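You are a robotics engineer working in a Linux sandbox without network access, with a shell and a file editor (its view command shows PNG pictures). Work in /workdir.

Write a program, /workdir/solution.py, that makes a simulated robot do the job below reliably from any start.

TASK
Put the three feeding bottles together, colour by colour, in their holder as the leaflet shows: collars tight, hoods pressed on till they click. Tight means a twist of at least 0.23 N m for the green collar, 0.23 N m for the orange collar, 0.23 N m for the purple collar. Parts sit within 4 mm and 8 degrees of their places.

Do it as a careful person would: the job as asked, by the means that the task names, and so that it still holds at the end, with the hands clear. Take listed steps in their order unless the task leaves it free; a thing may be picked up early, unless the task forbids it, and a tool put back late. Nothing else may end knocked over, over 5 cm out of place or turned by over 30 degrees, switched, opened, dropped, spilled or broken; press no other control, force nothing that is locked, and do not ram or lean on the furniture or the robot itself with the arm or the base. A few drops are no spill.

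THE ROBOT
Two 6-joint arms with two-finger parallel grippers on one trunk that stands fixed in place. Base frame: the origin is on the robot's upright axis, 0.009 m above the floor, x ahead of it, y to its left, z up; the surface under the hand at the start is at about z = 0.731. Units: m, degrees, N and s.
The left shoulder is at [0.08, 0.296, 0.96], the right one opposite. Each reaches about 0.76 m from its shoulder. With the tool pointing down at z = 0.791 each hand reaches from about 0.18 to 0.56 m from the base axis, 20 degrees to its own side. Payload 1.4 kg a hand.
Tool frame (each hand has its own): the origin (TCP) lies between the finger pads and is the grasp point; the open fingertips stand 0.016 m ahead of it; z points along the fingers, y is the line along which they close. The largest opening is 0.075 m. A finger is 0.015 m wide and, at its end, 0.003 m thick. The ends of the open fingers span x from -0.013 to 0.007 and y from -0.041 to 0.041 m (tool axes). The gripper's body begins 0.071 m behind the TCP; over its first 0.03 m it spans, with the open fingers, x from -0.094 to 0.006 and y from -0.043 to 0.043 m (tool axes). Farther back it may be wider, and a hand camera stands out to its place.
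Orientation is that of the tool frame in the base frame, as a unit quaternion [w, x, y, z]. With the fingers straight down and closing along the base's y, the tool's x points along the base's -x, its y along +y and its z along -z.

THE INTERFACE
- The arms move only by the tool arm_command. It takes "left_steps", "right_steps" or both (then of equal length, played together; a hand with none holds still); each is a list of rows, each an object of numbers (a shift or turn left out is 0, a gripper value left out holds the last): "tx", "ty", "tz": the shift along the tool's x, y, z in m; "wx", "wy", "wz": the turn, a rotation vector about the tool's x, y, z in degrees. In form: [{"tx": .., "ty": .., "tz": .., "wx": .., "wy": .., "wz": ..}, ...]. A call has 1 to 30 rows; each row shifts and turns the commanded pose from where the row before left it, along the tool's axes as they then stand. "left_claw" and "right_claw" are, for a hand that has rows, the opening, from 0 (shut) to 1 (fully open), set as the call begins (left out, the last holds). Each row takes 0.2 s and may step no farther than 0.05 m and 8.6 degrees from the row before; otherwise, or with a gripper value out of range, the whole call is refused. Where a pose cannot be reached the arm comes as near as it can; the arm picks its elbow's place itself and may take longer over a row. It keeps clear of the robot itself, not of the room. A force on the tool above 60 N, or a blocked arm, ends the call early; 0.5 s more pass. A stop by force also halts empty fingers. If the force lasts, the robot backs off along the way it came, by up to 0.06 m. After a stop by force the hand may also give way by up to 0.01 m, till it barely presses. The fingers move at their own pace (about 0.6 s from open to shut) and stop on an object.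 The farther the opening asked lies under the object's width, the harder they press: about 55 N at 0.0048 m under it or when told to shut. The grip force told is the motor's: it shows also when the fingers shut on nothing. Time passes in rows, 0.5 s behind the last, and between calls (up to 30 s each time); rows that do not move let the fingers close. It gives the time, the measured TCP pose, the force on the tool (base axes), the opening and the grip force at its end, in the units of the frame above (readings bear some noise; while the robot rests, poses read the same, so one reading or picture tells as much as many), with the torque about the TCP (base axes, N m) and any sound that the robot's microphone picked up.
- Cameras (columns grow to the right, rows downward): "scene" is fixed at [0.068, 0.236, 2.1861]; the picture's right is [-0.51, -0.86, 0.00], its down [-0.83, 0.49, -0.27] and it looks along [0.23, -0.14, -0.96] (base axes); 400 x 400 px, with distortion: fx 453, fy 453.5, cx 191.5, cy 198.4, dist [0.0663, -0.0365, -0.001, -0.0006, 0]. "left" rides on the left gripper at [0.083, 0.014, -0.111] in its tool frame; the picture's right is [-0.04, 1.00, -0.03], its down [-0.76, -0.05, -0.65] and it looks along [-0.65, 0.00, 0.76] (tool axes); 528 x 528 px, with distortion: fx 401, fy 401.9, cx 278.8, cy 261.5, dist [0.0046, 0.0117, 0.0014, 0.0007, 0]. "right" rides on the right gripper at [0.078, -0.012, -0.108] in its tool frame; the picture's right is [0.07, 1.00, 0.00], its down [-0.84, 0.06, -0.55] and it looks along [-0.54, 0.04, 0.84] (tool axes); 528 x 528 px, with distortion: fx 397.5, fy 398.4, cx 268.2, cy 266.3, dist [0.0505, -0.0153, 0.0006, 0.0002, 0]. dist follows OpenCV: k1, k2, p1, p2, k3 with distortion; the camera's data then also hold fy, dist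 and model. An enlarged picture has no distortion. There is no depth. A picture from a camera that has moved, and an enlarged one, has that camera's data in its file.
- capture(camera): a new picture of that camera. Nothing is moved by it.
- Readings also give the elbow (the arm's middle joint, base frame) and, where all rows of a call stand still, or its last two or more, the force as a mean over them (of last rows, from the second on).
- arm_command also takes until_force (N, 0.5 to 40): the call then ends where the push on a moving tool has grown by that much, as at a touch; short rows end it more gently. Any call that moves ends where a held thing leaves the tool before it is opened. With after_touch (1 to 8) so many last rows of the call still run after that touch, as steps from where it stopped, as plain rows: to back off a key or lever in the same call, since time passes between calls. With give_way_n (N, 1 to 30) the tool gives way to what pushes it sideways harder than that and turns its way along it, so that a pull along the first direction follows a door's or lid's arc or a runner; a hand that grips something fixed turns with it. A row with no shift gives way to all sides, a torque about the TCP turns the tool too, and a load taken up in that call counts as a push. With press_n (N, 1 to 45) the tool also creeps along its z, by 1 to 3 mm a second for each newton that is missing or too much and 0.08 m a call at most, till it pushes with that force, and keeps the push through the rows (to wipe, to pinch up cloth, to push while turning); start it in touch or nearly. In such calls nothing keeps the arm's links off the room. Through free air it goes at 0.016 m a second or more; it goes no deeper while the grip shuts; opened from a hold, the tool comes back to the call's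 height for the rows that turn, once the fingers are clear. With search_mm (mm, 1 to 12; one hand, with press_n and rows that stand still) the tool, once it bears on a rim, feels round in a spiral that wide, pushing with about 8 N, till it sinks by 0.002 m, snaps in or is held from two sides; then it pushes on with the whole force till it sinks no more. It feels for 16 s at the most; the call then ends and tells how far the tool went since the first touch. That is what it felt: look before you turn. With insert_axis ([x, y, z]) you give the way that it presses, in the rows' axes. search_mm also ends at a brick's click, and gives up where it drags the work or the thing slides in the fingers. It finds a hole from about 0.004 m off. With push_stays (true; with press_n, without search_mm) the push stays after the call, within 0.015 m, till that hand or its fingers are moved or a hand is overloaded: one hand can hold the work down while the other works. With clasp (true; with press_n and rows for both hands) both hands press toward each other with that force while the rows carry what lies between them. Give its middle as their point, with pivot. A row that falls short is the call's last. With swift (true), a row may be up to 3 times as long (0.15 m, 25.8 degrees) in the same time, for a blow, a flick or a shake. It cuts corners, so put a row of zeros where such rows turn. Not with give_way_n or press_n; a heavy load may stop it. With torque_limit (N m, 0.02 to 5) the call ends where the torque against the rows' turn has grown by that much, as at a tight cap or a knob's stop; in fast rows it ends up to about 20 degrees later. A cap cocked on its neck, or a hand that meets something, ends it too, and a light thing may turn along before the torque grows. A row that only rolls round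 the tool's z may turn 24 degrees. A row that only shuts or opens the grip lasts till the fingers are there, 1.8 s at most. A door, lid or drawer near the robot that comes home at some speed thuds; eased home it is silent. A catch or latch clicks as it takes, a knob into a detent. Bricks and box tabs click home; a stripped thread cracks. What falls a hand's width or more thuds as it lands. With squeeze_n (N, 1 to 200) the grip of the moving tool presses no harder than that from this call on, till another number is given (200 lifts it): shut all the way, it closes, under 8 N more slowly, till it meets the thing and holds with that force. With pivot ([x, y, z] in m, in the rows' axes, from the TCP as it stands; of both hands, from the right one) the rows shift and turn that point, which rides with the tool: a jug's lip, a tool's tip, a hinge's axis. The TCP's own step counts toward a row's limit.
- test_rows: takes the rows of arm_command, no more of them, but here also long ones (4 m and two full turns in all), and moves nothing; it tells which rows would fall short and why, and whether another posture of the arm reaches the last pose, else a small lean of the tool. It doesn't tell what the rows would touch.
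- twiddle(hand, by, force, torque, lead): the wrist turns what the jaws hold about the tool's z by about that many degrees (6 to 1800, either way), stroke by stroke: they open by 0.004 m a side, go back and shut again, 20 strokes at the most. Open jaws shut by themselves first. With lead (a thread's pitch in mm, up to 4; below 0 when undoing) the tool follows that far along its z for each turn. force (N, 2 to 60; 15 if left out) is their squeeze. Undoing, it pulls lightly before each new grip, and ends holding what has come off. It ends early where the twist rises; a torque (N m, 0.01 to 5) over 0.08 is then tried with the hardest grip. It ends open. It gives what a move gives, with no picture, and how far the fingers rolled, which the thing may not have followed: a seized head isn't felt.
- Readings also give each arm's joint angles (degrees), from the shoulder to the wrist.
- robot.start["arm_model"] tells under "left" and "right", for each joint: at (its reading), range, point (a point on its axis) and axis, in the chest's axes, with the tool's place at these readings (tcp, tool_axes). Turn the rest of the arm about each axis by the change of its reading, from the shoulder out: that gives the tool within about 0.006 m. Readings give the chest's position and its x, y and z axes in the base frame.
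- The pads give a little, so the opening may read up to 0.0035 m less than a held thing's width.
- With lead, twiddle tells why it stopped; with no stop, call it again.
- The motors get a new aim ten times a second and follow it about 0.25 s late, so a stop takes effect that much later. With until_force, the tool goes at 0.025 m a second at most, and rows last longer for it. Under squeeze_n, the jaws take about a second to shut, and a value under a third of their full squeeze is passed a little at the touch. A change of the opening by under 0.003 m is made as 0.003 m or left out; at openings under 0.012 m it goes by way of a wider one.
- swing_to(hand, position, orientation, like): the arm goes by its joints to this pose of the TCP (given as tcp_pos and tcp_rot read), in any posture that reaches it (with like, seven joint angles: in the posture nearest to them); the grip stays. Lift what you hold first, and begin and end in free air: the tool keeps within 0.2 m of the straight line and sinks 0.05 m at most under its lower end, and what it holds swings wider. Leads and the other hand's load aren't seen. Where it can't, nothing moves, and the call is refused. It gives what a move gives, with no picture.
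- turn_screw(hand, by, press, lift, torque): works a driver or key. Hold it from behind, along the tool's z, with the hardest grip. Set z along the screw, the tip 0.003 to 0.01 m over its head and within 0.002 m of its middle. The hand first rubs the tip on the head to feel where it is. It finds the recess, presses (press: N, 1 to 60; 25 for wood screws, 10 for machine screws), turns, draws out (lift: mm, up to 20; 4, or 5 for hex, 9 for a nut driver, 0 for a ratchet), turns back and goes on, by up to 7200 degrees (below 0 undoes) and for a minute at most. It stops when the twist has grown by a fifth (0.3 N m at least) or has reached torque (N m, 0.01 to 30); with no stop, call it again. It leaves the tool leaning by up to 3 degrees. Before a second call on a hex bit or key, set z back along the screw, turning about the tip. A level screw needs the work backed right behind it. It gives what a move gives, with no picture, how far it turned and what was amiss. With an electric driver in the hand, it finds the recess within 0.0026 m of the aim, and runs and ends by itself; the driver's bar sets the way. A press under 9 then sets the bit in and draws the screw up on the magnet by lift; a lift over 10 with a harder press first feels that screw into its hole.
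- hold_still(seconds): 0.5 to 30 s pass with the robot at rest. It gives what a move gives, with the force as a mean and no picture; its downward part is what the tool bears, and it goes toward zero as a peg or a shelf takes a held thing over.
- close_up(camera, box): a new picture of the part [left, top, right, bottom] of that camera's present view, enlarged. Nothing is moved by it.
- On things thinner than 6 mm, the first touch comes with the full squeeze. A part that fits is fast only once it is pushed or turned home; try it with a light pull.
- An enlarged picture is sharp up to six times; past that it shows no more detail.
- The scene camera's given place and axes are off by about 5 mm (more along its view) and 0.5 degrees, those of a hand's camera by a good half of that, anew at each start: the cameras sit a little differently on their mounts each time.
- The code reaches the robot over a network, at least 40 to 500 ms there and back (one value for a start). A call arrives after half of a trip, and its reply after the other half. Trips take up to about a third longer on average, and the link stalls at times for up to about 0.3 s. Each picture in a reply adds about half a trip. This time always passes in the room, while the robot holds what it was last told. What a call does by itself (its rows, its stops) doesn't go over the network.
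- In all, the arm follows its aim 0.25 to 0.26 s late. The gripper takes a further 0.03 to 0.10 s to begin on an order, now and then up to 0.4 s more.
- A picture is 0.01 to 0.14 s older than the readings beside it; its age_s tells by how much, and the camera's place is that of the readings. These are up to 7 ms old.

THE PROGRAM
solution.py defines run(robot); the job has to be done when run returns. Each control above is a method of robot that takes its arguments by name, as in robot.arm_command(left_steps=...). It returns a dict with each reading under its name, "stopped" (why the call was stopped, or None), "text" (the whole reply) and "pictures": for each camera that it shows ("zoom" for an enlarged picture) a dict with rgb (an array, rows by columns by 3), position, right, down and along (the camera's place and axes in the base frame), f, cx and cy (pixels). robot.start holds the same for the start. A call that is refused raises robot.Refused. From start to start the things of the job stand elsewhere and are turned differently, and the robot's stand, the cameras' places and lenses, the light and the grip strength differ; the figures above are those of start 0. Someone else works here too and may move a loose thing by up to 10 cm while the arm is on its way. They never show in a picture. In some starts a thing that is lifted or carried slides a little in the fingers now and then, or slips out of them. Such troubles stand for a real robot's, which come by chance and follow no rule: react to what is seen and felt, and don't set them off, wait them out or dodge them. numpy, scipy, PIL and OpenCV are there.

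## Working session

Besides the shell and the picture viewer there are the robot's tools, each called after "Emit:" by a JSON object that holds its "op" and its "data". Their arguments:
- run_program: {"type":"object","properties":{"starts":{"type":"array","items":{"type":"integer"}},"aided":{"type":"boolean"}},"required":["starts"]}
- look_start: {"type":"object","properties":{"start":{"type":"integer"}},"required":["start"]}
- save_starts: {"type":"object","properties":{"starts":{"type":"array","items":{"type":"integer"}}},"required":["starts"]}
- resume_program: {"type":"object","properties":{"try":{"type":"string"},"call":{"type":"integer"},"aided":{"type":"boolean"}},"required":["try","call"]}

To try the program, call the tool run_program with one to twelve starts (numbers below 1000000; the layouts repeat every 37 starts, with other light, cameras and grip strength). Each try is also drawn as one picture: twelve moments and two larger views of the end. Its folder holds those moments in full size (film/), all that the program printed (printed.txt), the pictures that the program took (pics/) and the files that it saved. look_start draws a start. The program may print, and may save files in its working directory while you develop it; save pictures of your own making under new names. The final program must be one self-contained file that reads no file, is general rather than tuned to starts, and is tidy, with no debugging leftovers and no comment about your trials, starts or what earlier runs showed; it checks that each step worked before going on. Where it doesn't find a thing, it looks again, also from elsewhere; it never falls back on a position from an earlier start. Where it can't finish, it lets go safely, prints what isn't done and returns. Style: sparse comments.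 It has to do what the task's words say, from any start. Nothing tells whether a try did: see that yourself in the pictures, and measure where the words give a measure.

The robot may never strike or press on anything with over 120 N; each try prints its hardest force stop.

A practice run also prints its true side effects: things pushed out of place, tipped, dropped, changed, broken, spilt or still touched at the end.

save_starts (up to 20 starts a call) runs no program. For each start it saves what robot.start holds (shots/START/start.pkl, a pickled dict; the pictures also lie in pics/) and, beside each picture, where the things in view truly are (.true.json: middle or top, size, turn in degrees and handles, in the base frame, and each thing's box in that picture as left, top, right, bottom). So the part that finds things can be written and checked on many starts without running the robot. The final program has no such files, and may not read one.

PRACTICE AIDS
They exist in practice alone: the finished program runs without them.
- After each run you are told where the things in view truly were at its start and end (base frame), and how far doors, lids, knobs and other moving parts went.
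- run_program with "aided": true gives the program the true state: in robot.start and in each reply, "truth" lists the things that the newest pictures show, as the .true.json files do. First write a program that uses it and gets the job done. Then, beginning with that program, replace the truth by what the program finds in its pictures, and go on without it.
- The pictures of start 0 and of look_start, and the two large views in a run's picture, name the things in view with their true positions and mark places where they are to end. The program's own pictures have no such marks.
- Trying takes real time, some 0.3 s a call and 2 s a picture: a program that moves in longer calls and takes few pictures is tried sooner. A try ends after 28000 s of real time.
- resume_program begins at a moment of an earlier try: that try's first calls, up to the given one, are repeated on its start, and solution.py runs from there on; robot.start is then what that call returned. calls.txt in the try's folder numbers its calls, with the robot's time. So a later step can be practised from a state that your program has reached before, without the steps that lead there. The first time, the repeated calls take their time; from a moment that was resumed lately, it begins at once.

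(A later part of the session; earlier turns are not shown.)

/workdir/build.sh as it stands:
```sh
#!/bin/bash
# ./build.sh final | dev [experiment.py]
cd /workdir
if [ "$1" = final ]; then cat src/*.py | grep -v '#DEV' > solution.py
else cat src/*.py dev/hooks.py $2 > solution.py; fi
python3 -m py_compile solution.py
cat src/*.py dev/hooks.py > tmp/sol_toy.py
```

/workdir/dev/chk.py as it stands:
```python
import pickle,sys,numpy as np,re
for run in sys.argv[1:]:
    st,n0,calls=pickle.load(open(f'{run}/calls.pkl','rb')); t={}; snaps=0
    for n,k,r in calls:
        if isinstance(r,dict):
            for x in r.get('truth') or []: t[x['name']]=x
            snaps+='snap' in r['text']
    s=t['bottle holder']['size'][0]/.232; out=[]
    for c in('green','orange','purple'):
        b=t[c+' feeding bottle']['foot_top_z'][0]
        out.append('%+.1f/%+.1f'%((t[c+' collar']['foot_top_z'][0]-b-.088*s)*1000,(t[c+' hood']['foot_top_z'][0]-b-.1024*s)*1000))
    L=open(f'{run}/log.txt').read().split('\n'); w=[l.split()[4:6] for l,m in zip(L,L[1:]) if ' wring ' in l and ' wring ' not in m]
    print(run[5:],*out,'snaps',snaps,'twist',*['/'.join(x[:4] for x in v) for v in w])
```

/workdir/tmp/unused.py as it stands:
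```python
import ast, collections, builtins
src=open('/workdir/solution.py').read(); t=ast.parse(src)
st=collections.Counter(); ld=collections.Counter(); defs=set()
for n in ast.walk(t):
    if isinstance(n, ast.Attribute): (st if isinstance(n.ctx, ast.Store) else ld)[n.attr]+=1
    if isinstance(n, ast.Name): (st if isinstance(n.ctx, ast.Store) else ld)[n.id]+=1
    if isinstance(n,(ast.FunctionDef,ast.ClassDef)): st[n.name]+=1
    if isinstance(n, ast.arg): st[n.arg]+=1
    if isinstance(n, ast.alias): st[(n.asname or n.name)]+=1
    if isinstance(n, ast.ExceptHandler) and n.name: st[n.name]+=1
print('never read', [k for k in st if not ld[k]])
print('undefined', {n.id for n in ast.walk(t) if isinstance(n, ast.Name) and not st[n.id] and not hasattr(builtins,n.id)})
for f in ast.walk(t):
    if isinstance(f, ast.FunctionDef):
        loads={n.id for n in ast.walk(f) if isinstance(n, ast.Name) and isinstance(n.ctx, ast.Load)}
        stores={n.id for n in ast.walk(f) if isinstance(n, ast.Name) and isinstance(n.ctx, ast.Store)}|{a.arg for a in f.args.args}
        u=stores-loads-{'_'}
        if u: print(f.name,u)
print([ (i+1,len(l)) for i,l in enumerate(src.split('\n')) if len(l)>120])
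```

Emit:
{"op": "run_program", "data": {"starts": [181,329,311,315,323,324,330,300,312,310,302,297], "aided": true}}

```text
start 181: the program ran to its end; ended at 2152 s after 833 calls; force stops 0; side effects: none; picture: runs/051_start181/film.png
truly, at the start (base frame, m): bottle holder middle [0.515, 0.023, 0.757], turned -82.0 degrees; green feeding bottle middle [0.529, 0.415, 0.793], turned -19.0 degrees; silicone nipple middle [0.313, 0.366, 0.766], turned -142.0 degrees; orange feeding bottle middle [0.437, 0.356, 0.793], turned -85.0 degrees; silicone nipple middle [0.339, 0.298, 0.766], turned -125.0 degrees; purple feeding bottle middle [0.539, 0.262, 0.793], turned 92.0 degrees; silicone nipple middle [0.367, 0.212, 0.766], turned -5.0 degrees; green collar middle [0.453, -0.412, 0.756], turned 29.0 degrees; green hood middle [0.581, -0.298, 0.768], turned -172.0 degrees; orange collar middle [0.43, -0.309, 0.756], turned -141.0 degrees; orange hood middle [0.578, -0.362, 0.768], turned 33.0 degrees; purple collar middle [0.406, -0.246, 0.756], turned -58.0 degrees; purple hood middle [0.559, -0.237, 0.768], turned -75.0 degrees; bottle tray middle [0.424, 0.329, 0.748], turned -77.0 degrees; collar tray middle [0.507, -0.314, 0.748], turned -78.0 degrees
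truly, at the end (base frame, m): bottle holder middle [0.515, 0.023, 0.757], turned -82.0 degrees; green feeding bottle middle [0.505, 0.096, 0.797], turned -113.0 degrees; orange feeding bottle middle [0.515, 0.023, 0.797], turned -172.0 degrees; purple feeding bottle middle [0.525, -0.049, 0.797], turned -33.0 degrees; green hood middle [0.505, 0.096, 0.868], turned -61.0 degrees; orange collar middle [0.515, 0.023, 0.842], turned -28.0 degrees; orange hood middle [0.515, 0.023, 0.868], turned 95.0 degrees; purple collar middle [0.525, -0.049, 0.842], turned -88.0 degrees; purple hood middle [0.525, -0.049, 0.868], turned -41.0 degrees; bottle tray middle [0.424, 0.329, 0.748], turned -77.0 degrees; collar tray middle [0.507, -0.314, 0.748], turned -78.0 degrees
the green collar is tight at 0.37 N m
the orange collar is tight at 0.42 N m
the purple collar is tight at 0.43 N m
green: done
orange: done
purple: done

start 329: the program ran to its end; ended at 2130 s after 832 calls; force stops 0; side effects: none; picture: runs/051_start329/film.png
truly, at the start (base frame, m): bottle holder middle [0.515, 0.023, 0.757], turned -82.0 degrees; green feeding bottle middle [0.529, 0.415, 0.793], turned -19.0 degrees; silicone nipple middle [0.313, 0.366, 0.766], turned -142.0 degrees; orange feeding bottle middle [0.437, 0.356, 0.793], turned -85.0 degrees; silicone nipple middle [0.339, 0.298, 0.766], turned -125.0 degrees; purple feeding bottle middle [0.539, 0.262, 0.793], turned 92.0 degrees; silicone nipple middle [0.367, 0.212, 0.766], turned -5.0 degrees; green collar middle [0.453, -0.412, 0.756], turned 29.0 degrees; green hood middle [0.581, -0.298, 0.768], turned -172.0 degrees; orange collar middle [0.43, -0.309, 0.756], turned -141.0 degrees; orange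 hood middle [0.578, -0.362, 0.768], turned 33.0 degrees; purple collar middle [0.406, -0.246, 0.756], turned -58.0 degrees; purple hood middle [0.559, -0.237, 0.768], turned -75.0 degrees; bottle tray middle [0.424, 0.329, 0.748], turned -77.0 degrees; collar tray middle [0.507, -0.314, 0.748], turned -78.0 degrees
truly, at the end (base frame, m): bottle holder middle [0.514, 0.023, 0.757], turned -82.0 degrees; green feeding bottle middle [0.504, 0.096, 0.797], turned -115.0 degrees; orange feeding bottle middle [0.514, 0.023, 0.797], turned -172.0 degrees; purple feeding bottle middle [0.524, -0.049, 0.797], turned 40.0 degrees; green collar middle [0.504, 0.096, 0.842], turned 58.0 degrees; green hood middle [0.504, 0.096, 0.868], turned -61.0 degrees; orange collar middle [0.514, 0.023, 0.842], turned -33.0 degrees; orange hood middle [0.514, 0.023, 0.868], turned 95.0 degrees; purple collar middle [0.524, -0.049, 0.842], turned -7.0 degrees; purple hood middle [0.524, -0.049, 0.868], turned -44.0 degrees; bottle tray middle [0.424, 0.329, 0.748], turned -77.0 degrees; collar tray middle [0.51, -0.314, 0.748], turned -78.0 degrees
the green collar is tight at 0.44 N m
the orange collar is tight at 0.39 N m
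the purple collar is tight at 0.44 N m
green: done
orange: done
purple: done

start 311: the program ran to its end; ended at 2402 s after 1027 calls; force stops 0; side effects: none; picture: runs/051_start311/film.png
truly, at the start (base frame, m): bottle holder middle [0.546, 0.063, 0.749], turned -81.0 degrees; green feeding bottle middle [0.487, 0.345, 0.785], turned -36.0 degrees; silicone nipple middle [0.397, 0.385, 0.758], turned -10.0 degrees; orange feeding bottle middle [0.547, 0.412, 0.785], turned 34.0 degrees; silicone nipple middle [0.404, 0.328, 0.758], turned 52.0 degrees; purple feeding bottle middle [0.552, 0.285, 0.785], turned 100.0 degrees; silicone nipple middle [0.388, 0.26, 0.758], turned -31.0 degrees; green collar middle [0.503, -0.262, 0.748], turned 56.0 degrees; green hood middle [0.611, -0.173, 0.76], turned -14.0 degrees; orange collar middle [0.471, -0.202, 0.748], turned -156.0 degrees; orange hood middle [0.588, -0.237, 0.76], turned 60.0 degrees; purple collar middle [0.495, -0.353, 0.748], turned -111.0 degrees; purple hood middle [0.634, -0.317, 0.76], turned -172.0 degrees; bottle tray middle [0.467, 0.349, 0.742], turned -81.0 degrees; collar tray middle [0.554, -0.254, 0.742], turned -81.0 degrees
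truly, at the end (base frame, m): bottle holder middle [0.544, 0.061, 0.749], turned -82.0 degrees; green feeding bottle middle [0.534, 0.133, 0.789], turned -175.0 degrees; orange feeding bottle middle [0.545, 0.061, 0.789], turned -83.0 degrees; purple feeding bottle middle [0.555, -0.01, 0.789], turned -23.0 degrees; green collar middle [0.534, 0.133, 0.833], turned 108.0 degrees; green hood middle [0.534, 0.133, 0.858], turned -1.0 degrees; orange collar middle [0.545, 0.061, 0.833], turned -117.0 degrees; orange hood middle [0.545, 0.061, 0.858], turned 119.0 degrees; purple collar middle [0.555, -0.01, 0.833], turned -55.0 degrees; purple hood middle [0.555, -0.01, 0.858], turned -130.0 degrees; bottle tray middle [0.467, 0.349, 0.742], turned -81.0 degrees
the purple bottle slipped out of the left hand; looking again
the green collar is tight at 0.41 N m
the orange collar is tight at 0.45 N m
the purple collar is tight at 0.40 N m
green: done
orange: done
purple: done

start 315: the program ran to its end; ended at 3124 s after 1414 calls; force stops 0; side effects: none; picture: runs/051_start315/film.png
truly, at the start (base frame, m): bottle holder middle [0.594, -0.107, 0.746], turned -93.0 degrees; green feeding bottle middle [0.687, 0.084, 0.788], turned -99.0 degrees; silicone nipple middle [0.515, 0.295, 0.757], turned 101.0 degrees; orange feeding bottle middle [0.686, 0.235, 0.788], turned -4.0 degrees; silicone nipple middle [0.5, 0.209, 0.757], turned -18.0 degrees; purple feeding bottle middle [0.594, 0.172, 0.788], turned 142.0 degrees; silicone nipple middle [0.478, 0.112, 0.757], turned -18.0 degrees; green collar middle [0.402, -0.35, 0.745], turned -29.0 degrees; green hood middle [0.532, -0.39, 0.759], turned 109.0 degrees; orange collar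 middle [0.423, -0.42, 0.745], turned -137.0 degrees; orange hood middle [0.562, -0.323, 0.759], turned -32.0 degrees; purple collar middle [0.442, -0.483, 0.745], turned 90.0 degrees; purple hood middle [0.556, -0.48, 0.759], turned -179.0 degrees; collar tray middle [0.496, -0.407, 0.737], turned -83.0 degrees
truly, at the end (base frame, m): bottle holder middle [0.586, -0.108, 0.746], turned -89.0 degrees; green feeding bottle middle [0.584, -0.024, 0.792], turned 151.0 degrees; orange feeding bottle middle [0.587, -0.107, 0.792], turned -155.0 degrees; purple feeding bottle middle [0.589, -0.191, 0.792], turned -28.0 degrees; silicone nipple middle [0.589, -0.191, 0.864], turned 130.0 degrees; green collar middle [0.584, -0.024, 0.844], turned 107.0 degrees; green hood middle [0.584, -0.024, 0.872], turned 149.0 degrees; orange collar middle [0.587, -0.107, 0.844], turned -35.0 degrees; orange hood middle [0.587, -0.107, 0.872], turned -9.0 degrees; purple collar middle [0.589, -0.191, 0.844], turned -177.0 degrees; purple hood middle [0.589, -0.191, 0.872], turned -148.0 degrees; collar tray middle [0.495, -0.407, 0.737], turned -83.0 degrees
the nipple doesn't seem to sit right; looking again
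the nipple doesn't seem to sit right; looking again
the nipple slipped out of the right hand; looking again
the green collar is tight at 0.39 N m
the orange collar is tight at 0.61 N m
the purple collar is tight at 0.57 N m
green: done
orange: done
purple: done

start 323: the program ran to its end; ended at 1805 s after 788 calls; force stops 0; side effects: none; picture: runs/051_start323/film.png
truly, at the start (base frame, m): bottle holder middle [0.452, 0.095, 0.752], turned -90.0 degrees; green feeding bottle middle [0.493, 0.297, 0.789], turned 145.0 degrees; silicone nipple middle [0.343, 0.436, 0.761], turned -107.0 degrees; orange feeding bottle middle [0.504, 0.446, 0.789], turned 126.0 degrees; silicone nipple middle [0.325, 0.377, 0.761], turned 68.0 degrees; purple feeding bottle middle [0.432, 0.367, 0.789], turned -22.0 degrees; silicone nipple middle [0.347, 0.287, 0.761], turned 78.0 degrees; green collar middle [0.375, -0.217, 0.751], turned -18.0 degrees; green hood middle [0.482, -0.206, 0.763], turned -157.0 degrees; orange collar middle [0.38, -0.12, 0.751], turned 46.0 degrees; orange hood middle [0.493, -0.276, 0.763], turned 44.0 degrees; purple collar middle [0.37, -0.295, 0.751], turned -3.0 degrees; purple hood middle [0.469, -0.141, 0.763], turned 26.0 degrees; bottle tray middle [0.416, 0.39, 0.744], turned -90.0 degrees; collar tray middle [0.42, -0.209, 0.744], turned -88.0 degrees
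truly, at the end (base frame, m): bottle holder middle [0.453, 0.095, 0.752], turned -90.0 degrees; orange feeding bottle middle [0.453, 0.095, 0.792], turned -49.0 degrees; purple feeding bottle middle [0.453, 0.022, 0.792], turned 175.0 degrees; green hood middle [0.453, 0.169, 0.863], turned -116.0 degrees; orange collar middle [0.453, 0.095, 0.837], turned 154.0 degrees; orange hood middle [0.453, 0.095, 0.863], turned 96.0 degrees; purple collar middle [0.453, 0.022, 0.837], turned 167.0 degrees; purple hood middle [0.453, 0.022, 0.863], turned 45.0 degrees; bottle tray middle [0.416, 0.39, 0.744], turned -90.0 degrees; collar tray middle [0.42, -0.209, 0.744], turned -88.0 degrees
the green collar is tight at 0.49 N m
the orange collar is tight at 0.39 N m
the purple collar is tight at 0.40 N m
green: done
orange: done
purple: done

start 324: the program ran to its end; ended at 1687 s after 736 calls; force stops 0; side effects: none; picture: runs/051_start324/film.png
truly, at the start (base frame, m): bottle holder middle [0.392, 0.164, 0.753], turned -71.0 degrees; green feeding bottle middle [0.37, 0.541, 0.792], turned -10.0 degrees; silicone nipple middle [0.195, 0.498, 0.763], turned 53.0 degrees; orange feeding bottle middle [0.394, 0.392, 0.792], turned 24.0 degrees; silicone nipple middle [0.211, 0.413, 0.763], turned -65.0 degrees; purple feeding bottle middle [0.334, 0.437, 0.792], turned 25.0 degrees; silicone nipple middle [0.25, 0.36, 0.763], turned 51.0 degrees; green collar middle [0.375, -0.145, 0.752], turned 160.0 degrees; green hood middle [0.464, -0.119, 0.765], turned 166.0 degrees; orange collar middle [0.351, -0.061, 0.752], turned 49.0 degrees; orange hood middle [0.433, -0.036, 0.765], turned -170.0 degrees; purple collar middle [0.392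, -0.245, 0.752], turned 57.0 degrees; purple hood middle [0.513, -0.208, 0.765], turned -89.0 degrees; bottle tray middle [0.3, 0.457, 0.744], turned -76.0 degrees; collar tray middle [0.427, -0.146, 0.744], turned -73.0 degrees; bottle set leaflet middle [0.674, 0.246, 0.871], turned -78.0 degrees
truly, at the end (base frame, m): bottle holder middle [0.392, 0.164, 0.753], turned -71.0 degrees; green feeding bottle middle [0.367, 0.237, 0.796], turned 171.0 degrees; orange feeding bottle middle [0.392, 0.164, 0.796], turned -55.0 degrees; purple feeding bottle middle [0.417, 0.091, 0.796], turned -102.0 degrees; green collar middle [0.367, 0.237, 0.843], turned 180.0 degrees; green hood middle [0.367, 0.237, 0.87], turned -159.0 degrees; orange collar middle [0.392, 0.164, 0.843], turned 141.0 degrees; orange hood middle [0.392, 0.164, 0.87], turned -149.0 degrees; purple collar middle [0.417, 0.091, 0.843], turned 163.0 degrees; purple hood middle [0.417, 0.091, 0.87], turned -53.0 degrees; bottle tray middle [0.3, 0.457, 0.744], turned -76.0 degrees; collar tray middle [0.427, -0.146, 0.744], turned -73.0 degrees
the green collar is tight at 0.45 N m
the orange collar is tight at 0.42 N m
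the purple collar is tight at 0.40 N m
green: done
orange: done
purple: done

start 330: the program ran to its end; ended at 2075 s after 839 calls; force stops 0; side effects: none; picture: runs/051_start330/film.png
truly, at the start (base frame, m): bottle holder middle [0.487, 0.044, 0.758], turned -76.0 degrees; green feeding bottle middle [0.575, 0.25, 0.797], turned 3.0 degrees; silicone nipple middle [0.392, 0.43, 0.768], turned -92.0 degrees; orange feeding bottle middle [0.588, 0.389, 0.797], turned 12.0 degrees; silicone nipple middle [0.398, 0.328, 0.768], turned -91.0 degrees; purple feeding bottle middle [0.479, 0.337, 0.797], turned -20.0 degrees; silicone nipple middle [0.378, 0.266, 0.768], turned 29.0 degrees; green collar middle [0.325, -0.266, 0.758], turned 114.0 degrees; green hood middle [0.461, -0.275, 0.77], turned -47.0 degrees; orange collar middle [0.337, -0.341, 0.758], turned -173.0 degrees; orange hood middle [0.47, -0.35, 0.77], turned -13.0 degrees; purple collar middle [0.332, -0.186, 0.758], turned 87.0 degrees; purple hood middle [0.487, -0.185, 0.77], turned -48.0 degrees; bottle tray middle [0.468, 0.33, 0.75], turned -97.0 degrees; collar tray middle [0.407, -0.268, 0.75], turned -96.0 degrees
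truly, at the end (base frame, m): bottle holder middle [0.487, 0.044, 0.758], turned -76.0 degrees; green feeding bottle middle [0.469, 0.119, 0.801], turned -56.0 degrees; orange feeding bottle middle [0.487, 0.044, 0.801], turned -117.0 degrees; purple feeding bottle middle [0.506, -0.031, 0.801], turned -137.0 degrees; green collar middle [0.469, 0.119, 0.848], turned -86.0 degrees; green hood middle [0.469, 0.119, 0.875], turned 23.0 degrees; orange collar middle [0.487, 0.044, 0.848], turned -87.0 degrees; orange hood middle [0.487, 0.044, 0.875], turned 50.0 degrees; purple collar middle [0.506, -0.031, 0.848], turned 171.0 degrees; purple hood middle [0.506, -0.031, 0.875], turned -33.0 degrees; collar tray middle [0.412, -0.266, 0.75], turned -96.0 degrees; bottle tray middle [0.468, 0.33, 0.75], turned -97.0 degrees
the green collar is tight at 0.45 N m
the orange collar is tight at 0.37 N m
the purple collar is tight at 0.45 N m
green: done
orange: done
purple: done

start 300: the program ran to its end; ended at 1712 s after 758 calls; force stops 0; side effects: none; picture: runs/051_start300/film.png
truly, at the start (base frame, m): bottle holder middle [0.49, 0.083, 0.749], turned -85.0 degrees; green feeding bottle middle [0.445, 0.389, 0.789], turned 101.0 degrees; silicone nipple middle [0.33, 0.426, 0.759], turned -158.0 degrees; orange feeding bottle middle [0.494, 0.465, 0.789], turned -122.0 degrees; silicone nipple middle [0.328, 0.334, 0.759], turned 6.0 degrees; purple feeding bottle middle [0.512, 0.3, 0.789], turned 148.0 degrees; silicone nipple middle [0.318, 0.267, 0.759], turned 54.0 degrees; green collar middle [0.395, -0.226, 0.748], turned -170.0 degrees; green hood middle [0.538, -0.254, 0.761], turned -178.0 degrees; orange collar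 middle [0.434, -0.308, 0.748], turned -20.0 degrees; orange hood middle [0.548, -0.191, 0.761], turned -59.0 degrees; purple collar middle [0.369, -0.143, 0.748], turned -163.0 degrees; purple hood middle [0.526, -0.128, 0.761], turned 62.0 degrees; bottle tray middle [0.406, 0.373, 0.74], turned -83.0 degrees; collar tray middle [0.474, -0.208, 0.74], turned -77.0 degrees
truly, at the end (base frame, m): bottle holder middle [0.49, 0.083, 0.749], turned -85.0 degrees; orange feeding bottle middle [0.489, 0.083, 0.793], turned 60.0 degrees; purple feeding bottle middle [0.496, 0.004, 0.793], turned 10.0 degrees; green hood middle [0.483, 0.162, 0.869], turned -156.0 degrees; orange collar middle [0.489, 0.083, 0.842], turned 134.0 degrees; orange hood middle [0.489, 0.083, 0.869], turned -69.0 degrees; purple collar middle [0.496, 0.004, 0.842], turned -22.0 degrees; purple hood middle [0.496, 0.004, 0.869], turned 80.0 degrees; bottle tray middle [0.406, 0.373, 0.74], turned -83.0 degrees; collar tray middle [0.474, -0.208, 0.74], turned -77.0 degrees
the green collar is tight at 0.44 N m
the orange collar is tight at 0.43 N m
the purple collar is tight at 0.39 N m
green: done
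orange: done
purple: done

start 312: the program ran to its end; ended at 1938 s after 873 calls; force stops 0; side effects: none; picture: runs/051_start312/film.png
truly, at the start (base frame, m): bottle holder middle [0.529, 0.096, 0.745], turned -95.0 degrees; green feeding bottle middle [0.566, 0.298, 0.784], turned 158.0 degrees; silicone nipple middle [0.388, 0.419, 0.755], turned 106.0 degrees; orange feeding bottle middle [0.568, 0.42, 0.784], turned -158.0 degrees; silicone nipple middle [0.397, 0.35, 0.755], turned 2.0 degrees; purple feeding bottle middle [0.486, 0.375, 0.784], turned -83.0 degrees; silicone nipple middle [0.37, 0.298, 0.755], turned -168.0 degrees; green collar middle [0.394, -0.146, 0.744], turned -66.0 degrees; green hood middle [0.549, -0.136, 0.757], turned 14.0 degrees; orange collar middle [0.42, -0.326, 0.744], turned 55.0 degrees; orange hood middle [0.517, -0.229, 0.757], turned 48.0 degrees; purple collar middle [0.413, -0.255, 0.744], turned 123.0 degrees; purple hood middle [0.541, -0.313, 0.757], turned 108.0 degrees; collar tray middle [0.483, -0.242, 0.737], turned -87.0 degrees; bottle tray middle [0.472, 0.37, 0.737], turned -88.0 degrees
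truly, at the end (base frame, m): bottle holder middle [0.529, 0.095, 0.745], turned -96.0 degrees; green feeding bottle middle [0.538, 0.172, 0.788], turned 84.0 degrees; orange feeding bottle middle [0.529, 0.096, 0.788], turned 110.0 degrees; purple feeding bottle middle [0.52, 0.018, 0.788], turned 180.0 degrees; green hood middle [0.538, 0.172, 0.863], turned 40.0 degrees; orange collar middle [0.529, 0.096, 0.836], turned 118.0 degrees; orange hood middle [0.529, 0.096, 0.863], turned 88.0 degrees; purple collar middle [0.52, 0.018, 0.836], turned 152.0 degrees; purple hood middle [0.52, 0.018, 0.863], turned 144.0 degrees; bottle tray middle [0.472, 0.37, 0.737], turned -88.0 degrees; collar tray middle [0.483, -0.242, 0.737], turned -87.0 degrees
the orange collar isn't where it was; looking again
the green collar is tight at 0.49 N m
the orange collar is tight at 0.46 N m
the purple collar is tight at 0.38 N m
green: done
orange: done
purple: done

start 310: the program ran to its end; ended at 1995 s after 753 calls; force stops 0; side effects: none; picture: runs/051_start310/film.png
truly, at the start (base frame, m): bottle holder middle [0.443, 0.114, 0.755], turned -72.0 degrees; green feeding bottle middle [0.429, 0.488, 0.797], turned -176.0 degrees; silicone nipple middle [0.287, 0.48, 0.766], turned -123.0 degrees; orange feeding bottle middle [0.45, 0.379, 0.797], turned -55.0 degrees; silicone nipple middle [0.298, 0.394, 0.766], turned -26.0 degrees; purple feeding bottle middle [0.392, 0.427, 0.797], turned -178.0 degrees; silicone nipple middle [0.283, 0.34, 0.766], turned 71.0 degrees; green collar middle [0.423, -0.109, 0.754], turned 161.0 degrees; green hood middle [0.553, -0.142, 0.768], turned 2.0 degrees; orange collar middle [0.418, -0.195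, 0.754], turned 33.0 degrees; orange hood middle [0.563, -0.224, 0.768], turned 42.0 degrees; purple collar middle [0.439, -0.278, 0.754], turned 88.0 degrees; purple hood middle [0.51, -0.064, 0.768], turned 53.0 degrees; bottle tray middle [0.348, 0.426, 0.746], turned -83.0 degrees; collar tray middle [0.48, -0.178, 0.746], turned -78.0 degrees; bottle set leaflet middle [0.684, 0.181, 0.872], turned -79.0 degrees
truly, at the end (base frame, m): bottle holder middle [0.443, 0.115, 0.755], turned -72.0 degrees; green feeding bottle middle [0.418, 0.193, 0.801], turned 0.0 degrees; orange feeding bottle middle [0.443, 0.114, 0.801], turned -144.0 degrees; purple feeding bottle middle [0.468, 0.036, 0.801], turned -7.0 degrees; green collar middle [0.418, 0.193, 0.851], turned -178.0 degrees; green hood middle [0.418, 0.193, 0.88], turned 28.0 degrees; orange collar middle [0.443, 0.114, 0.851], turned 173.0 degrees; orange hood middle [0.443, 0.114, 0.88], turned 91.0 degrees; purple collar middle [0.468, 0.036, 0.851], turned 112.0 degrees; purple hood middle [0.468, 0.036, 0.88], turned 65.0 degrees; bottle tray middle [0.348, 0.426, 0.746], turned -83.0 degrees; collar tray middle [0.48, -0.177, 0.746], turned -78.0 degrees
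the purple bottle isn't where it was; looking again
the green collar is tight at 0.46 N m
the orange collar is tight at 0.44 N m
the purple collar is tight at 0.49 N m
green: done
orange: done
purple: done

start 302: the program ran to its end; ended at 1919 s after 840 calls; force stops 0; side effects: none; picture: runs/051_start302/film.png
truly, at the start (base frame, m): bottle holder middle [0.549, -0.091, 0.754], turned -100.0 degrees; green feeding bottle middle [0.551, 0.213, 0.795], turned 88.0 degrees; silicone nipple middle [0.427, 0.302, 0.764], turned -28.0 degrees; orange feeding bottle middle [0.618, 0.311, 0.795], turned 172.0 degrees; silicone nipple middle [0.426, 0.2, 0.764], turned 128.0 degrees; purple feeding bottle middle [0.595, 0.154, 0.795], turned 103.0 degrees; silicone nipple middle [0.428, 0.148, 0.764], turned 46.0 degrees; green collar middle [0.435, -0.271, 0.753], turned -118.0 degrees; green hood middle [0.511, -0.304, 0.767], turned 13.0 degrees; orange collar middle [0.413, -0.338, 0.753], turned 19.0 degrees; orange hood middle [0.532, -0.387, 0.767], turned -159.0 degrees; purple collar middle [0.394, -0.428, 0.753], turned 155.0 degrees; purple hood middle [0.483, -0.459, 0.767], turned 100.0 degrees; collar tray middle [0.46, -0.378, 0.745], turned -100.0 degrees; bottle tray middle [0.519, 0.222, 0.745], turned -90.0 degrees
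truly, at the end (base frame, m): bottle holder middle [0.55, -0.09, 0.754], turned -100.0 degrees; green feeding bottle middle [0.564, -0.011, 0.799], turned -86.0 degrees; orange feeding bottle middle [0.55, -0.09, 0.799], turned -14.0 degrees; purple feeding bottle middle [0.537, -0.17, 0.799], turned -46.0 degrees; silicone nipple middle [0.536, -0.17, 0.868], turned -125.0 degrees; green collar middle [0.564, -0.011, 0.849], turned -14.0 degrees; green hood middle [0.564, -0.011, 0.877], turned 54.0 degrees; orange collar middle [0.55, -0.09, 0.849], turned 155.0 degrees; orange hood middle [0.55, -0.09, 0.877], turned -124.0 degrees; purple collar middle [0.537, -0.17, 0.849], turned -79.0 degrees; purple hood middle [0.537, -0.17, 0.877], turned 128.0 degrees; collar tray middle [0.46, -0.378, 0.745], turned -100.0 degrees; bottle tray middle [0.519, 0.222, 0.745], turned -90.0 degrees
the nipple isn't where it was; looking again
the green collar is tight at 0.44 N m
the orange collar is tight at 0.62 N m
the purple collar is tight at 0.42 N m
green: done
orange: done
purple: done

start 297: the program ran to its end; ended at 1893 s after 810 calls; force stops 0; side effects: none; picture: runs/051_start297/film.png
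truly, at the start (base frame, m): bottle holder middle [0.496, -0.2, 0.751], turned -110.0 degrees; green feeding bottle middle [0.664, 0.116, 0.792], turned -25.0 degrees; silicone nipple middle [0.482, 0.204, 0.761], turned 160.0 degrees; orange feeding bottle middle [0.554, 0.096, 0.792], turned 177.0 degrees; silicone nipple middle [0.477, 0.123, 0.761], turned -1.0 degrees; purple feeding bottle middle [0.623, 0.001, 0.792], turned 152.0 degrees; silicone nipple middle [0.428, 0.043, 0.761], turned -41.0 degrees; green collar middle [0.392, -0.362, 0.749], turned 75.0 degrees; green hood middle [0.44, -0.519, 0.763], turned 115.0 degrees; orange collar middle [0.291, -0.479, 0.749], turned 178.0 degrees; orange hood middle [0.4, -0.575, 0.763], turned -7.0 degrees; purple collar middle [0.335, -0.426, 0.749], turned 124.0 degrees; purple hood middle [0.48, -0.447, 0.763], turned -175.0 degrees; collar tray middle [0.391, -0.478, 0.741], turned -124.0 degrees; bottle tray middle [0.547, 0.098, 0.741], turned -105.0 degrees
truly, at the end (base frame, m): bottle holder middle [0.496, -0.2, 0.751], turned -111.0 degrees; green feeding bottle middle [0.526, -0.123, 0.797], turned -133.0 degrees; orange feeding bottle middle [0.496, -0.2, 0.797], turned 141.0 degrees; silicone nipple middle [0.467, -0.279, 0.868], turned -118.0 degrees; purple feeding bottle middle [0.467, -0.278, 0.797], turned 51.0 degrees; silicone nipple middle [0.497, -0.2, 0.868], turned -82.0 degrees; green collar middle [0.526, -0.123, 0.848], turned 102.0 degrees; green hood middle [0.526, -0.123, 0.877], turned 116.0 degrees; orange collar middle [0.496, -0.2, 0.848], turned 5.0 degrees; orange hood middle [0.496, -0.2, 0.877], turned 64.0 degrees; purple collar middle [0.467, -0.278, 0.848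], turned 141.0 degrees; purple hood middle [0.467, -0.278, 0.877], turned -163.0 degrees; collar tray middle [0.398, -0.477, 0.741], turned -125.0 degrees
the green collar is tight at 0.57 N m
the orange collar is tight at 0.37 N m
the purple collar is tight at 0.47 N m
green: done
orange: done
purple: done
```

```bash
cd /workdir && ./build.sh final && python3 tmp/unused.py; wc solution.py; python3 dev/chk.py runs/051_* 2>&1 | tail -80
```

```text
never read ['run', '__init__', '__str__', '_']
undefined set()
sweep {'self'}
routes {'self'}
likeliest {'self'}
stances {'self'}
rise {'self'}
misfit {'self'}
lay_in {'self'}
hook_on {'self'}
press_home {'self'}
[]
 1990 12440 99137 solution.py
051_start181 -0.1/-0.7 -0.1/-0.7 -0.1/-0.7 snaps 3 twist 0.48/0.37 0.52/0.41 0.54/0.43
051_start297 -1.1/-1.5 -1.1/-1.5 -1.1/-1.5 snaps 3 twist 0.73/0.57 0.40/0.37 0.54/0.46
051_start300 -0.5/-0.2 -0.5/-0.2 -0.5/-0.2 snaps 3 twist 0.54/0.43 0.51/0.43 0.52/0.39
051_start302 -0.4/-0.4 -0.4/-0.4 -0.4/-0.4 snaps 3 twist 0.53/0.43 0.75/0.61 0.50/0.42
051_start310 +0.1/-0.1 +0.1/-0.1 +0.1/-0.1 snaps 3 twist 0.49/0.46 0.58/0.44 0.60/0.49
051_start311 +0.4/+0.1 +0.4/+0.1 +0.4/+0.1 snaps 3 twist 0.52/0.40 0.55/0.44 0.47/0.40
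051_start312 -0.0/-0.4 -0.0/-0.4 -0.0/-0.4 snaps 3 twist 0.57/0.48 0.59/0.45 0.43/0.37
051_start315 -0.4/-0.9 -0.4/-0.9 -0.4/-0.9 snaps 3 twist 0.47/0.38 0.73/0.60 0.69/0.57
051_start323 +0.3/-0.2 +0.3/-0.2 +0.3/-0.2 snaps 3 twist 0.49/0.49 0.46/0.38 0.46/0.39
051_start324 -0.2/-0.5 -0.2/-0.5 -0.2/-0.5 snaps 3 twist 0.54/0.45 0.53/0.42 0.51/0.40
051_start329 -0.1/-0.7 -0.1/-0.7 -0.1/-0.7 snaps 3 twist 0.53/0.44 0.51/0.38 0.53/0.44
051_start330 +0.1/-0.1 +0.1/-0.1 +0.1/-0.1 snaps 3 twist 0.57/0.45 0.51/0.37 0.57/0.45
```

```bash
cd /workdir && cp solution.py tmp/final_v3.py && rm -rf tmp/src_v9 && cp -r src tmp/src_v9; grep -n -i -E "truth|open\(|debug|start [0-9]|pickle|imwrite|\.save\(|trial|TODO" solution.py; grep -n "#" solution.py | head -80; python3 -c "import ast;ast.parse(open('solution.py').read())"
```

```text
23:# ---------------------------------------------------------------- geometry
69:# ---------------------------------------------------------------- kinematics
129:# ---------------------------------------------------------------- outlines in pictures
452:# ---------------------------------------------------------------- the map and the arms' true geometry
788:# ---------------------------------------------------------------- moving an arm
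954:# ---------------------------------------------------------------- keeping clear
1002:# ---------------------------------------------------------------- looking and getting about
1004:# Bearing, distance and turn of the looks that cover an arm's side of the table.
1338:# ---------------------------------------------------------------- handling
1340:# Where and how hard a part is gripped, the height of its seat, the way down to it, and how proud it may stand there.
1462:            # Nearly shut while still above the tray's rim, the fingers can't catch that as well.
1501:            # The size of a squashed or glossy thing tells little of its distance, so only the line of sight counts.
1616:# ---------------------------------------------------------------- the job
1820:                # A finger has ridden up on the collar.
```

```bash
cd /workdir && sed -n 1,60p solution.py; tail -150 solution.py
```

```text
"""Assembles three feeding bottles in their holder: bottles, nipples, collars, hoods."""
import copy
from collections import namedtuple
from contextlib import suppress
from functools import lru_cache

import cv2
import numpy as np
from scipy.ndimage import gaussian_filter, gaussian_filter1d, uniform_filter1d
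from scipy.spatial.transform import Rotation

DEG = np.pi / 180
UP = np.array([0.0, 0.0, 1.0])
COLOURS = ("green", "orange", "purple")
KINDS = ("bottle", "nipple", "collar", "hood")
CLOSED = "closed bottle"


class Trouble(Exception):
    """A step did not work."""


# ---------------------------------------------------------------- geometry

def unit(v):
    return v / np.maximum(np.linalg.norm(v, axis=-1, keepdims=True), 1e-12)


def rot(v):
    return cv2.Rodrigues(np.asarray(v, float))[0]


def rotvec(R):
    return Rotation.from_matrix(R).as_rotvec()


def pose(p=(0, 0, 0), R=np.eye(3)):
    T = np.eye(4)
    T[:3, :3], T[:3, 3] = R, p
    return T


def inv(T):
    return pose(-T[:3, :3].T @ T[:3, 3], T[:3, :3].T)


def apply(T, X):
    return np.asarray(X) @ T[:3, :3].T + T[:3, 3]


def turned(T, w, about):
    """T turned by the rotation vector w about a point."""
    return pose(about - rot(w) @ about, rot(w)) @ T


def swing(a, b):
    """The shortest rotation vector that takes direction a to b."""
    c = np.cross(a, b)
    n = np.linalg.norm(c)
    if n < 1e-9:
        bottle.kind = CLOSED
        self.add(stack, bottle)

    def tighten(self, stack):
        """Lifts a bottle by its collar and twists that tight, while the other hand holds the body."""
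        bottle = stack[1]
        _, arm, held = self.plan(bottle, bottle.p, bottle.p)
        helper = arm.partner
        self.pick(arm, bottle, held)
        place = [0.34 - 0.015 * (self.troubles % 3), arm.side * 0.03, self.world.height(TABLE) + 0.205]
        S = pose(place, rot([-arm.side * 38 * DEG, 0, 0]))
        hold = S @ pose(UP * 0.022, attitude(arm.side * 90 * DEG, 100 * DEG)) @ pose(-PAD)
        lead = np.arctan2(*inv(arm.load.T)[1::-1, 1]) - np.pi / 2

        def at(turn):
            return S @ pose(R=rot(UP * ((turn - arm.side * 20) * DEG - lead))) @ inv(arm.load.T)

        self.go(arm, at(25))
        self.regard_load(arm, self.snap(arm))
        arm.settle(at(25), 0.002)
        self.go(helper, hold @ pose(-UP * 0.07), OPEN)
        try:
            helper.glide(hold, 0.006)
            helper.settle(hold, 0.002)
            self.shut(helper, bottle)
            bottle.fast = self.wring(arm, helper, at, S[:3, 2])
        finally:
            with suppress(Trouble):
                arm.jaws(0)
            helper.jaws(OPEN)
            helper.glide(hold @ pose(-UP * 0.07), 0.012)
            self.park(helper)
        self.install(stack)
        if not bottle.fast:
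            raise Trouble(f"the {bottle.colour} collar doesn't get tight")

    def wring(self, arm, helper, at, axis):
        """Twists till both hands feel well over the tight torque, taking a new grip where the wrist runs out."""
        for _ in range(8):
            turn, twists = 25, [0]
            while turn > -24 and twists[-1] < 1.6 * TIGHT:
                turn -= 3.5 if twists[-1] < 0.1 else 1.5
                path = arm.ramp(arm.aim_for(at(turn)), 2)
                arm.follow(path + path[-1:] * 2)
                twists.append(min(arm.moment @ axis, -helper.moment @ axis))
            arm.relax()
            if twists[-1] >= 1.6 * TIGHT or min(twists[-4:]) > 1.2 * TIGHT:
                print(f"the {arm.load.thing.colour} collar is tight at {twists[-1]:.2f} N m")
                return True
            arm.jaws(self.gape(arm.load.thing))
            arm.follow(arm.shaken([arm.aim_for(at(x)) for x in np.linspace(turn, 25, 8)]))
            arm.settle(at(25), 0.002)
            self.shut(arm, arm.load.thing)
        return False

    def inspect(self, stack):
        """Looks a stack over: finds it again if it has been moved, and strikes off what doesn't sit right."""
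        world, ring, seen = self.world, stack[0], set()
        for hunted in (False, True):
            belief = 0
            for view in self.glances(stack):
                seen |= set(stack) & set(view.matches)
                belief += max(self.sits(view, stack[-1]), -0.15)
                if belief > 0.12:
                    break
            if belief > 0 or stack[-1] in seen and stack[-1].fast:
                return
            if seen or hunted:
                break
            for thing in stack:
                world.remove(thing)
            self.hunt(ring, [(t.shape, t.rise) for t in stack[1:]])
            for thing in stack[1:]:
                world.mount(thing, ring, thing.rise)
        for thing in stack[-1 if seen - {ring} else 1:]:
            world.remove(thing)
            stack.remove(thing)

    def free_hands(self):
        """Notes what has slipped out, and lifts the hands clear."""
        world = self.world
        for arm in self.arms:
            with suppress(Trouble):
                arm.relax()
            if arm.load and arm.opening < 0.004:
                world.put(arm.load.thing, arm.tool @ arm.load.T)
                world.remove(arm.load.thing)
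                arm.load = None
            if arm.tool[2, 3] < world.height(TRAY) + 0.16:
                if not arm.load:
                    arm.jaws(max(0.05, min(OPEN, arm.opening + 0.02)))
                self.rise(arm, 0.06)

    def recover(self):
        """Empties the hands, checks the stacks and finds whatever has gone astray."""
        self.free_hands()
        for stack in self.stacks:
            self.inspect(stack)
        for arm in self.arms:
            if arm.load:
                self.put_away(arm)
        for thing in self.lost([t for kind in KINDS for t in self.parts[kind]]):
            self.hunt(thing)
            for stack in self.stacks:
                off = np.linalg.norm((thing.p - self.seat(stack, thing)) * [1, 1, 1.4])
                if thing in self.wanted(stack) and thing.R[2, 2] > np.cos(6 * DEG) and off < 0.0035:
                    self.add(stack, thing)

    def assemble(self):
        """Takes the step that is most behind, till a last look shows all three bottles done."""
        unsure, best = bool(self.lost(sum(self.parts.values(), []))), 0
        while self.troubles < 7:
            try:
                if unsure:
                    self.recover()
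                stack = min(self.stacks, key=stage)
                if stage(stack) == len(STEPS):
                    return
                {3: self.tighten, 4: self.screw_down, 6: self.refit}.get(stage(stack), self.install)(stack)
                unsure = min(map(stage, self.stacks)) == len(STEPS)
                progress = sum({3: 4, 4: 3}.get(stage(s), stage(s)) for s in self.stacks)
                if progress > best:
                    self.troubles, best = 0, progress
            except Trouble as trouble:
                print(f"{trouble}; looking again")
                self.troubles, unsure = self.troubles + 1, True

    def finish(self):
        """Lets go of everything, gets the hands clear and tells what isn't done."""
        with suppress(Trouble):
            self.free_hands()
        for arm in self.arms:
            with suppress(Trouble):
                if arm.load:
                    self.put_away(arm)
                self.park(arm)
        for stack in self.stacks:
            state = "done" if stage(stack) == len(STEPS) else "not done, " + STEPS[stage(stack)]
            print(f"{stack[0].colour}: {state}")


def run(robot):
    job = Job(robot)
    try:
        job.survey()
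        job.assemble()
    except (Trouble, robot.Refused) as trouble:
        print(trouble)
    finally:
        job.finish()
```

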